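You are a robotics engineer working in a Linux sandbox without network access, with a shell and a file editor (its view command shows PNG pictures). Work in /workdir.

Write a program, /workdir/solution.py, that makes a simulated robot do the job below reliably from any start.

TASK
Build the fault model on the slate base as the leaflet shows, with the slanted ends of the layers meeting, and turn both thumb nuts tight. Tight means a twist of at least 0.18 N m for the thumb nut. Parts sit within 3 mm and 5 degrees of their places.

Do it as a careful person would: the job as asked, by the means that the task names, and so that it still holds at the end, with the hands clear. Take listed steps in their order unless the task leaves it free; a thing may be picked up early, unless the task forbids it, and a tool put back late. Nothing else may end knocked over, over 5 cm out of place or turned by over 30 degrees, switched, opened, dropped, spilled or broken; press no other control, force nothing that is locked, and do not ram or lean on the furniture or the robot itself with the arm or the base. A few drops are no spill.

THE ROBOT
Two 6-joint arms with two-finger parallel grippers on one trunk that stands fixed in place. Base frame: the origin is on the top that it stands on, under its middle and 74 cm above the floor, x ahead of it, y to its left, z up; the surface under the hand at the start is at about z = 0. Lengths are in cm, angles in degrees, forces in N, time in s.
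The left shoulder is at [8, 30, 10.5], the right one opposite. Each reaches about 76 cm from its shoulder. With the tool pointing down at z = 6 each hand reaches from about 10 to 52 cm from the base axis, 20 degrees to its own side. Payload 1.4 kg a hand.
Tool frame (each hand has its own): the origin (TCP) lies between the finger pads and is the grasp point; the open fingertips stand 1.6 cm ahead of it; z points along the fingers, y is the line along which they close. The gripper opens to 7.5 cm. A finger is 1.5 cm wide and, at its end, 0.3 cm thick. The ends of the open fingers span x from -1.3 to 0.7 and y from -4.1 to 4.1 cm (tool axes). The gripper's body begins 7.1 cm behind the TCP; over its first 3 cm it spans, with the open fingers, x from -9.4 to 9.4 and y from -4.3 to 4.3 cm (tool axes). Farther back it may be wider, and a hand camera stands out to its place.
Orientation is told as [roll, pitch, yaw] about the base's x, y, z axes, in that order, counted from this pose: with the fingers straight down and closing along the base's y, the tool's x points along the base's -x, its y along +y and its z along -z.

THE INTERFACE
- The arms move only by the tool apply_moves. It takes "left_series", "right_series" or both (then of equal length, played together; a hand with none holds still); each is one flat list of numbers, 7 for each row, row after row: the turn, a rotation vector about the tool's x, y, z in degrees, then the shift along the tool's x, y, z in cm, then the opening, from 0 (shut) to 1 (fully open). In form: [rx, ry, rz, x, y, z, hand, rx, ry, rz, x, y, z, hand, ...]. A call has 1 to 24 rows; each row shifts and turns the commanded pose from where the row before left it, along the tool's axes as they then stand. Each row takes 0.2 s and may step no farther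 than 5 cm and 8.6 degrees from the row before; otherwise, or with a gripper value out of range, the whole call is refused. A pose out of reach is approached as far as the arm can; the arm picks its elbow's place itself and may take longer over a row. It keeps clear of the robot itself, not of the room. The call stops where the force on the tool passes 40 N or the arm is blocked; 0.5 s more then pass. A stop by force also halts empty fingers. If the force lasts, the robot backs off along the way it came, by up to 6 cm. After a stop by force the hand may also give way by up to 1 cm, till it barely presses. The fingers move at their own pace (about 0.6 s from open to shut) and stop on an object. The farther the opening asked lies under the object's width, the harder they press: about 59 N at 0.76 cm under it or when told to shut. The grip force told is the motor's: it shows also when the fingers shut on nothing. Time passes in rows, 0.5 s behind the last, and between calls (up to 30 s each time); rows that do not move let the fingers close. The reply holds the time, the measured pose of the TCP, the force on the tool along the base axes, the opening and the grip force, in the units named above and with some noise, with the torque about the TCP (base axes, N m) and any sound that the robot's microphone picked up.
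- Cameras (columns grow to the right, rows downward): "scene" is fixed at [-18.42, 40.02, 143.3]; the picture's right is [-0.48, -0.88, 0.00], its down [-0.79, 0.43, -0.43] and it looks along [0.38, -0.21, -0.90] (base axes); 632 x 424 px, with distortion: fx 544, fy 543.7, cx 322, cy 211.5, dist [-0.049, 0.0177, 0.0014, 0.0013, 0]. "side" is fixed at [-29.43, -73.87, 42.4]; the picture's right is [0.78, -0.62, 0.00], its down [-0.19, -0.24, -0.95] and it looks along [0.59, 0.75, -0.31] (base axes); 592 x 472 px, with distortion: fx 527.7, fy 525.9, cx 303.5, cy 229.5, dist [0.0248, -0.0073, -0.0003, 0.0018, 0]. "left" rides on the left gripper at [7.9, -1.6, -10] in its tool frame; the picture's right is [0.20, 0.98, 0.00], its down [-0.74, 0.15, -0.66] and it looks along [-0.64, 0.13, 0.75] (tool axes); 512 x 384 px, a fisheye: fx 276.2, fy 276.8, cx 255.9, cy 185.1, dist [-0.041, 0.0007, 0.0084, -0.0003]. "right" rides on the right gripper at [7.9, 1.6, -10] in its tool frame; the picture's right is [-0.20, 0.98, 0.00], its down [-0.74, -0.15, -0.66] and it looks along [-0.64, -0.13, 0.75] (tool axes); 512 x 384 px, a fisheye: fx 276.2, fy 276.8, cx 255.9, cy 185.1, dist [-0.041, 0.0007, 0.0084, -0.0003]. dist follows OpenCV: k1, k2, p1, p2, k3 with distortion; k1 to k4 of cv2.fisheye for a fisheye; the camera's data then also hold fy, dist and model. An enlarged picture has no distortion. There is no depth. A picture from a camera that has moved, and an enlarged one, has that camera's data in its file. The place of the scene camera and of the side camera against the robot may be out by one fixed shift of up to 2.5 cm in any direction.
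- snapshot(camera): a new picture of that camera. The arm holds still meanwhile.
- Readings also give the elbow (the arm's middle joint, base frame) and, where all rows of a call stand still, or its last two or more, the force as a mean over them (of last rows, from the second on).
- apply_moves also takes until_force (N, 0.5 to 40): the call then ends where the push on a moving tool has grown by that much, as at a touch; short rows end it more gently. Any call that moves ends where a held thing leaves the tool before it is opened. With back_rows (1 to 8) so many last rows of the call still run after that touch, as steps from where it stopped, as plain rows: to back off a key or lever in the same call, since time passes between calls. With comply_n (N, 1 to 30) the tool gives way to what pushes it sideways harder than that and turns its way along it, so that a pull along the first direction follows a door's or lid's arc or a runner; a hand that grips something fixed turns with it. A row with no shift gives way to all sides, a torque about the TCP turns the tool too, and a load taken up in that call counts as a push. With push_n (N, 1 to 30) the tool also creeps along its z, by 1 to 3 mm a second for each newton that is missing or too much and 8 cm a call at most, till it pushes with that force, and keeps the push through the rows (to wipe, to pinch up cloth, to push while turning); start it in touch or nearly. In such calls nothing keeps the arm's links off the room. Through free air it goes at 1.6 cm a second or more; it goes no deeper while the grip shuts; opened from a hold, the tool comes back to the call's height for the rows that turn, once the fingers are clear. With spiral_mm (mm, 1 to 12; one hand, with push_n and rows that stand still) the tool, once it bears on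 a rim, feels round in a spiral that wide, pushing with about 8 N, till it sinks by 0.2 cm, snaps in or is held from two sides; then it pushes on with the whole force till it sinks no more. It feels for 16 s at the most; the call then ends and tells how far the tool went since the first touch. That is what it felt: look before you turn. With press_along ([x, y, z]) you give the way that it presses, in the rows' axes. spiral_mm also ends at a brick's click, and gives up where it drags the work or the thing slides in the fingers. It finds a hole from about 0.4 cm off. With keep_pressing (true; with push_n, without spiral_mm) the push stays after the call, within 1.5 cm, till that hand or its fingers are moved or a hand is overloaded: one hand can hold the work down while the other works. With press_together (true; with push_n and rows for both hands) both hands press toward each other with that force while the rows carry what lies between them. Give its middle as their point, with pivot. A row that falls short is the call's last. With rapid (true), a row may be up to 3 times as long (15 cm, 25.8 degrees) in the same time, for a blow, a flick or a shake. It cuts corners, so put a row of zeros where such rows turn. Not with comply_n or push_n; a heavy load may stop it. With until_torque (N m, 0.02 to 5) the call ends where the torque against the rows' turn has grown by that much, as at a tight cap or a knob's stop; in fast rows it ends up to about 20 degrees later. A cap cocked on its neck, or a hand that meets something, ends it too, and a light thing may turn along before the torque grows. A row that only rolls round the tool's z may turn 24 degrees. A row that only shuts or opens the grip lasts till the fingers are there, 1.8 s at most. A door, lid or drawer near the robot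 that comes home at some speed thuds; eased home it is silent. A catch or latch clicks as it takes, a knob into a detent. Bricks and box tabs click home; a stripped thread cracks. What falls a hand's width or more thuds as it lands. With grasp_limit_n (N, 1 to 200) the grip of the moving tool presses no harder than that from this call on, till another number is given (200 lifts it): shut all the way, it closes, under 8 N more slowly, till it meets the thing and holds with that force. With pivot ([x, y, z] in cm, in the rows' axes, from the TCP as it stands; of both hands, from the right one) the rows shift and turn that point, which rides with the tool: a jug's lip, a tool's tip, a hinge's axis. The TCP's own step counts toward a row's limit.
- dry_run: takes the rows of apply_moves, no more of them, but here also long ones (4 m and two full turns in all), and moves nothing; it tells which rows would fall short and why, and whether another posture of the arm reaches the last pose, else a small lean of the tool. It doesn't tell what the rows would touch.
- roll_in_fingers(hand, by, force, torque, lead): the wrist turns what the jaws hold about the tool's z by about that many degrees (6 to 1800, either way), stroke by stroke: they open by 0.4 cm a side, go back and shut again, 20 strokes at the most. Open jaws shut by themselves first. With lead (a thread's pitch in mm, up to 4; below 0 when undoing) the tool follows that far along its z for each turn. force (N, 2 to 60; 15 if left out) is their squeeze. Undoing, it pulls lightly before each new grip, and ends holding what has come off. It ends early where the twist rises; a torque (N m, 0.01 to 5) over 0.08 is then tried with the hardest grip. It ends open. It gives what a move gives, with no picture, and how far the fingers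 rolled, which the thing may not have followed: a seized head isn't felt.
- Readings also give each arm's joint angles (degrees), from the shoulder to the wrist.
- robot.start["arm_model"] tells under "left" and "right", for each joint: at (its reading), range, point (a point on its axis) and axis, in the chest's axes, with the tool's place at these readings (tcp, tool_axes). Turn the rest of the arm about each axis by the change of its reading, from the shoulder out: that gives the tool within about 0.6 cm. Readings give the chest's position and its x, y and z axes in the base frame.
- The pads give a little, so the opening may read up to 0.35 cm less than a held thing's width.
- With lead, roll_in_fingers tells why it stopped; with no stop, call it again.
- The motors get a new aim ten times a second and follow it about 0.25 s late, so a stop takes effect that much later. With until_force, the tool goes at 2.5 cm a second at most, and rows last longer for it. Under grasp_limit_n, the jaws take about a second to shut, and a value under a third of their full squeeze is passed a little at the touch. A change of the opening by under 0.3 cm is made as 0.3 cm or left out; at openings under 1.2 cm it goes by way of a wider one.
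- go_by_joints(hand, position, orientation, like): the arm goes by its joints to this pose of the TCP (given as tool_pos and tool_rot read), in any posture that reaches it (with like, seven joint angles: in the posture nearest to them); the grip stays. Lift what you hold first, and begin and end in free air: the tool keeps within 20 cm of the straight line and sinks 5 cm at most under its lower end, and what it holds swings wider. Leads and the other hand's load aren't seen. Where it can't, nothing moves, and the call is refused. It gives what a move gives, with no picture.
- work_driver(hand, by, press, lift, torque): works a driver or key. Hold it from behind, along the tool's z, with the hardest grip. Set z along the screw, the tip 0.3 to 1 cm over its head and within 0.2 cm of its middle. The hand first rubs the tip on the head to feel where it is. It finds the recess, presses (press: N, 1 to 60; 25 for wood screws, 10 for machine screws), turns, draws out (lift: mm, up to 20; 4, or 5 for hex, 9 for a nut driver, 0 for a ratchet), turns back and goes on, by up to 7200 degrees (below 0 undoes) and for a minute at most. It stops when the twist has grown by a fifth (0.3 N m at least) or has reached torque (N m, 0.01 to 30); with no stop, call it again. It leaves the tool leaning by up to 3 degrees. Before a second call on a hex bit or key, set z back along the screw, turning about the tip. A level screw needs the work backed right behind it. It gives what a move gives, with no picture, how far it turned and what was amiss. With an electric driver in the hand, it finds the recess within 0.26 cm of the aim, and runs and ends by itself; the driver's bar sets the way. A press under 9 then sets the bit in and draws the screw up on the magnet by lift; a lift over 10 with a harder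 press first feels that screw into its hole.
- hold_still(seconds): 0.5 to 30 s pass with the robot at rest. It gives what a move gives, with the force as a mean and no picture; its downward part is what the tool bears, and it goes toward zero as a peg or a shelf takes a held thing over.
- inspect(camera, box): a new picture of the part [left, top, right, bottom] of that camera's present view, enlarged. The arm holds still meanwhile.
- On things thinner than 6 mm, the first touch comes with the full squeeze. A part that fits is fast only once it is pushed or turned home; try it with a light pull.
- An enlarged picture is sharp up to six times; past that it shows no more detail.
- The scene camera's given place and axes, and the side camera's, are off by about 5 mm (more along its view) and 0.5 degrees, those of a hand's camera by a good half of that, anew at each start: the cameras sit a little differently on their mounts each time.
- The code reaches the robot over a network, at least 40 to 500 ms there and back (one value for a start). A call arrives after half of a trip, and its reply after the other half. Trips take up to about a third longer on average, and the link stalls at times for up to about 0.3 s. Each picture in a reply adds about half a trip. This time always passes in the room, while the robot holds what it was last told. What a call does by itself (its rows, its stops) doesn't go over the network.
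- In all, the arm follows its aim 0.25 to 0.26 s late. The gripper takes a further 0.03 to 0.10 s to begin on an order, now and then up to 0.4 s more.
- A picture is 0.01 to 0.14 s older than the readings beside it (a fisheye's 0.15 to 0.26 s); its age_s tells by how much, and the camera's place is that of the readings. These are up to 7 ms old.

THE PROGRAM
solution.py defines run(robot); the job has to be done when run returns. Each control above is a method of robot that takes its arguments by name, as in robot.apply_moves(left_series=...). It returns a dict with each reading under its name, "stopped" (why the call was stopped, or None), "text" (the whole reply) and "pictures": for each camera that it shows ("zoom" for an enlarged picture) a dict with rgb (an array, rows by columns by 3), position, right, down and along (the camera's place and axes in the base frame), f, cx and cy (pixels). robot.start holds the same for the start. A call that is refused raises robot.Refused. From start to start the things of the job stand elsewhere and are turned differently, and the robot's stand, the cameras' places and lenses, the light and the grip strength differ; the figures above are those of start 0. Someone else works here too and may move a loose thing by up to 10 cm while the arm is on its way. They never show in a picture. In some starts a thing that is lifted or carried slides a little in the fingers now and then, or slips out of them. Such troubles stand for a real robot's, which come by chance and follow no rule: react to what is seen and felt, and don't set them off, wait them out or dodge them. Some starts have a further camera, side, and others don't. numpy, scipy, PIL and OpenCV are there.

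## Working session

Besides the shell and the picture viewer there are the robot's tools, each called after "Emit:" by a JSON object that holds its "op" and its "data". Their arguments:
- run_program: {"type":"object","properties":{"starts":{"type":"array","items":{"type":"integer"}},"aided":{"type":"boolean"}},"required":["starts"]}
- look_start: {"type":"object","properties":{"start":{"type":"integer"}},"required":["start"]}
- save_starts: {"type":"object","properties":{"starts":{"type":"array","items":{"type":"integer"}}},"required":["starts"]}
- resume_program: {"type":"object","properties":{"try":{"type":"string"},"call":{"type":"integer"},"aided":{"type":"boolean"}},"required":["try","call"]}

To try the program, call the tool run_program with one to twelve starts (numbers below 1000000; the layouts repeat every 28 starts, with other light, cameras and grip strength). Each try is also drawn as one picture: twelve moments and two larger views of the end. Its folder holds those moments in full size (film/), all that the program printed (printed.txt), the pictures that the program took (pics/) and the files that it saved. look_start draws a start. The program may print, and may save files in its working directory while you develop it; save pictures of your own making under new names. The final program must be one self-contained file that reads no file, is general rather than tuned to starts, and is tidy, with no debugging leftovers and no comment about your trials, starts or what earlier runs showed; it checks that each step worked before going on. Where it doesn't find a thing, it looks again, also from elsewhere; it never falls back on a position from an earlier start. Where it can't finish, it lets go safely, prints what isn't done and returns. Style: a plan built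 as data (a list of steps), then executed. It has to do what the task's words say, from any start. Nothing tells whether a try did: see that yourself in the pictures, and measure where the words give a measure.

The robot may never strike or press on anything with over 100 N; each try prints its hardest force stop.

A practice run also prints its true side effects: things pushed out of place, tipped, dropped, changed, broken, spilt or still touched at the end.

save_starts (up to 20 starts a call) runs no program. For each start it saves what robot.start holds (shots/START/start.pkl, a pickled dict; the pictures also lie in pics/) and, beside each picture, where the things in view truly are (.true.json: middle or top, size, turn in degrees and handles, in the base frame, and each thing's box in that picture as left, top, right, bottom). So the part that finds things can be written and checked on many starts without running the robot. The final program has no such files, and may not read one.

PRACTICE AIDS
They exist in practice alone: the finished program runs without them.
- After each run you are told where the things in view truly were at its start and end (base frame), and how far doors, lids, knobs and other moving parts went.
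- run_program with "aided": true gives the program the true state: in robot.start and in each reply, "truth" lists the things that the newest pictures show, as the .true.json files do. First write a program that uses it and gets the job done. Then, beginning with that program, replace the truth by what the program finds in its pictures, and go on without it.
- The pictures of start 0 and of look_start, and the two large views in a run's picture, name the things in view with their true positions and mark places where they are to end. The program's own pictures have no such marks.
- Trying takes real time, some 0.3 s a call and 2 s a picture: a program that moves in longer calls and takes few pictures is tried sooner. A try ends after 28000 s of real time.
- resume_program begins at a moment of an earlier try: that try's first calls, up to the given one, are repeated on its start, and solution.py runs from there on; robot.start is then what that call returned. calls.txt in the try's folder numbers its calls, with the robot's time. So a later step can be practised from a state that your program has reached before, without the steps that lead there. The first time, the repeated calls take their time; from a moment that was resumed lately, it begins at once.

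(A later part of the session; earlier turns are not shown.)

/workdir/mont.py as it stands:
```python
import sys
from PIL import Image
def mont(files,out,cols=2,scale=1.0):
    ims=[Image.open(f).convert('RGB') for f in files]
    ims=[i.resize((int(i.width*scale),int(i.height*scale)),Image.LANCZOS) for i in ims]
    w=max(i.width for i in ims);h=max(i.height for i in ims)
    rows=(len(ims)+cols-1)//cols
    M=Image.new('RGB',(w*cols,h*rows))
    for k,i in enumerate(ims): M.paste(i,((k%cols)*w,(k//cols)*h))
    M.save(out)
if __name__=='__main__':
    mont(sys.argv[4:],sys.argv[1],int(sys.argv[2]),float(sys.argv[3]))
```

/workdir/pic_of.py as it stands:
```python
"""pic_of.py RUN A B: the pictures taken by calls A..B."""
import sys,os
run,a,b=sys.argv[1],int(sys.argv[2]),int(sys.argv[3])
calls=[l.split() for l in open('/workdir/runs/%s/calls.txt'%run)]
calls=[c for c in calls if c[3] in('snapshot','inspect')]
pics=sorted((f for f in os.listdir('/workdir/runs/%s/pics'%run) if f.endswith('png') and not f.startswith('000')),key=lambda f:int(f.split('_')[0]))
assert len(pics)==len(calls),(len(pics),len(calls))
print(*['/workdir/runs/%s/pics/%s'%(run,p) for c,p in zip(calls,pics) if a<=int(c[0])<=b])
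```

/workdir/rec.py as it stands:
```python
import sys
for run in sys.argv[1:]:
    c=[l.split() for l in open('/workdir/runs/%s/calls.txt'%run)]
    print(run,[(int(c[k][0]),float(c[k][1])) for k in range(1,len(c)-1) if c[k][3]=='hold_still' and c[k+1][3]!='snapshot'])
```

View /workdir/runs/051_start280/film.png

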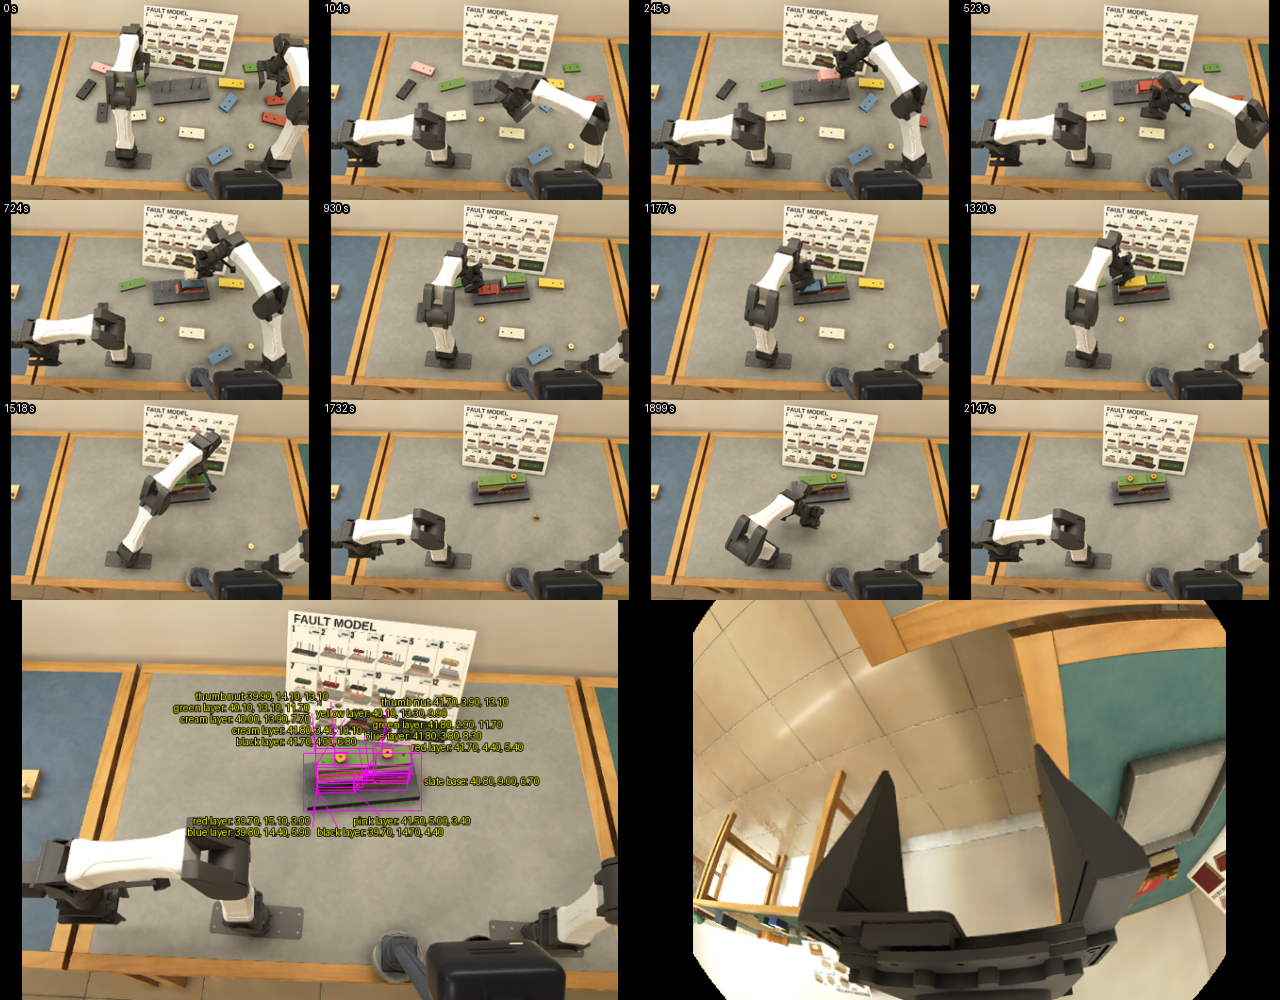

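```bash
cd /workdir; md5sum solution.py keep/solution_051.py; python3 rec.py 051_start275 051_start274; cat runs/051_*/printed.txt | grep -c "has left the fingers"; grep -c "has left the fingers" runs/051_*/printed.txt | grep -v ":0"
n=$(python3 rec.py 051_start275 | sed 's/.*\[(\([0-9]*\),.*/\1/'); sed -n $((n-16)),$((n+4))p runs/051_start275/calls.txt | tr '\n' ';'; python3 mont.py /tmp/m.png 3 0.9 $(python3 pic_of.py 051_start275 $((n-16)) $((n+22)) | tr ' ' '\n' | grep -v zoom | head -6)
```

```text
97bbbecd5acf7545c4405cb1e73171d5  solution.py
97bbbecd5acf7545c4405cb1e73171d5  keep/solution_051.py
051_start275 [(141, 196.1), (446, 640.1), (661, 937.2)]
051_start274 [(347, 375.8)]
8
runs/051_start272/printed.txt:2
runs/051_start275/printed.txt:2
runs/051_start280/printed.txt:4
125 175.0 s apply_moves;126 176.4 s apply_moves;127 177.4 s hold_still;128 177.4 s snapshot;129 183.6 s apply_moves;130 186.9 s apply_moves;131 188.0 s hold_still;132 188.0 s snapshot;133 188.1 s snapshot;134 189.9 s apply_moves;135 190.7 s apply_moves;136 191.4 s apply_moves;137 192.2 s apply_moves;138 193.1 s apply_moves;139 193.8 s apply_moves;140 194.6 s apply_moves;141 196.1 s hold_still;142 197.5 s apply_moves;143 203.7 s apply_moves;144 209.2 s apply_moves;145 210.9 s apply_moves;
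```

View /tmp/m.png

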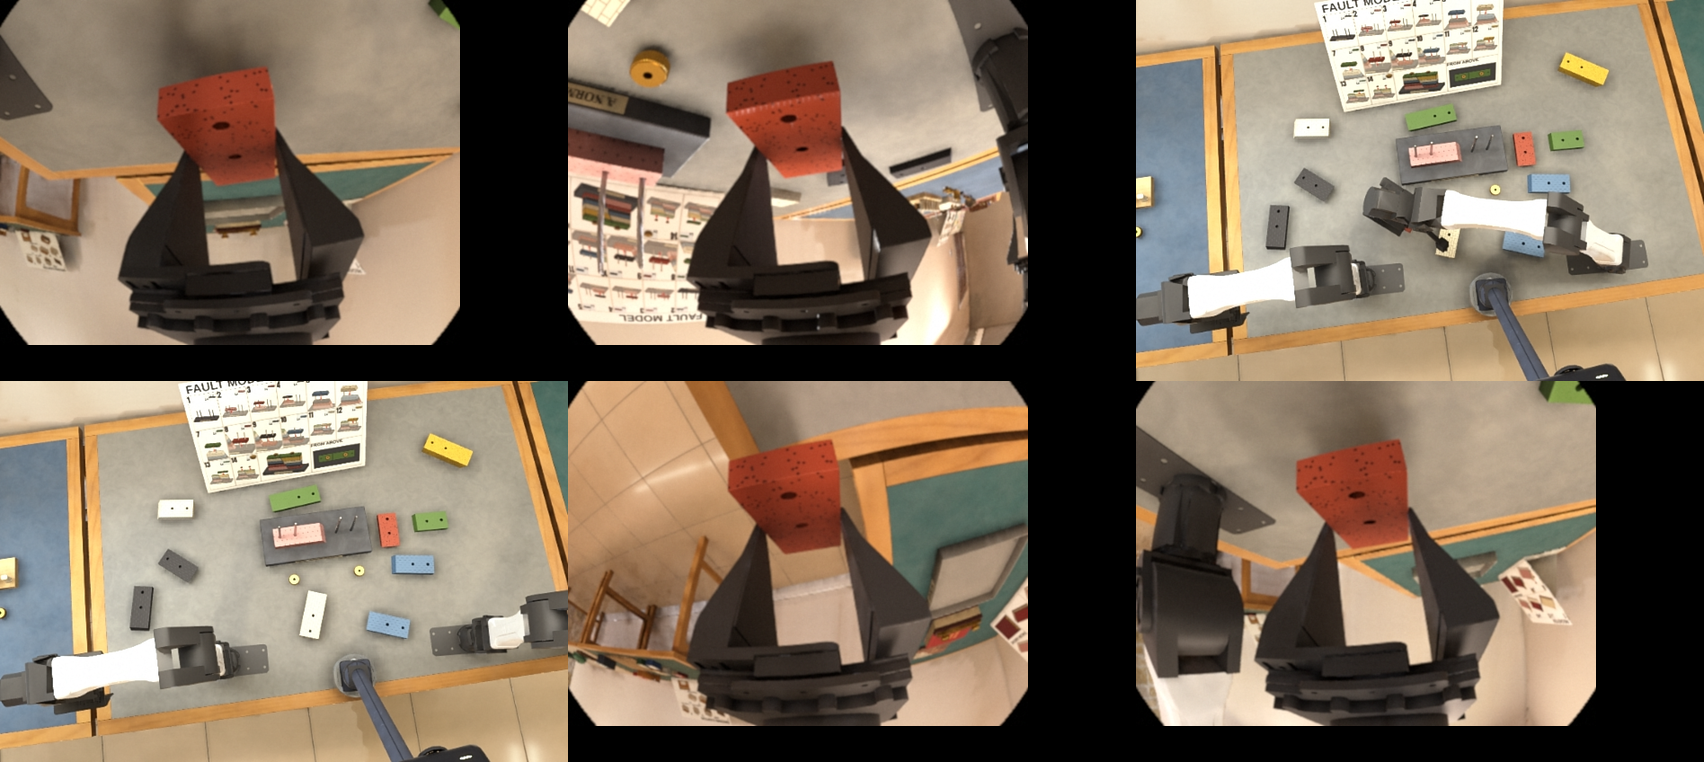

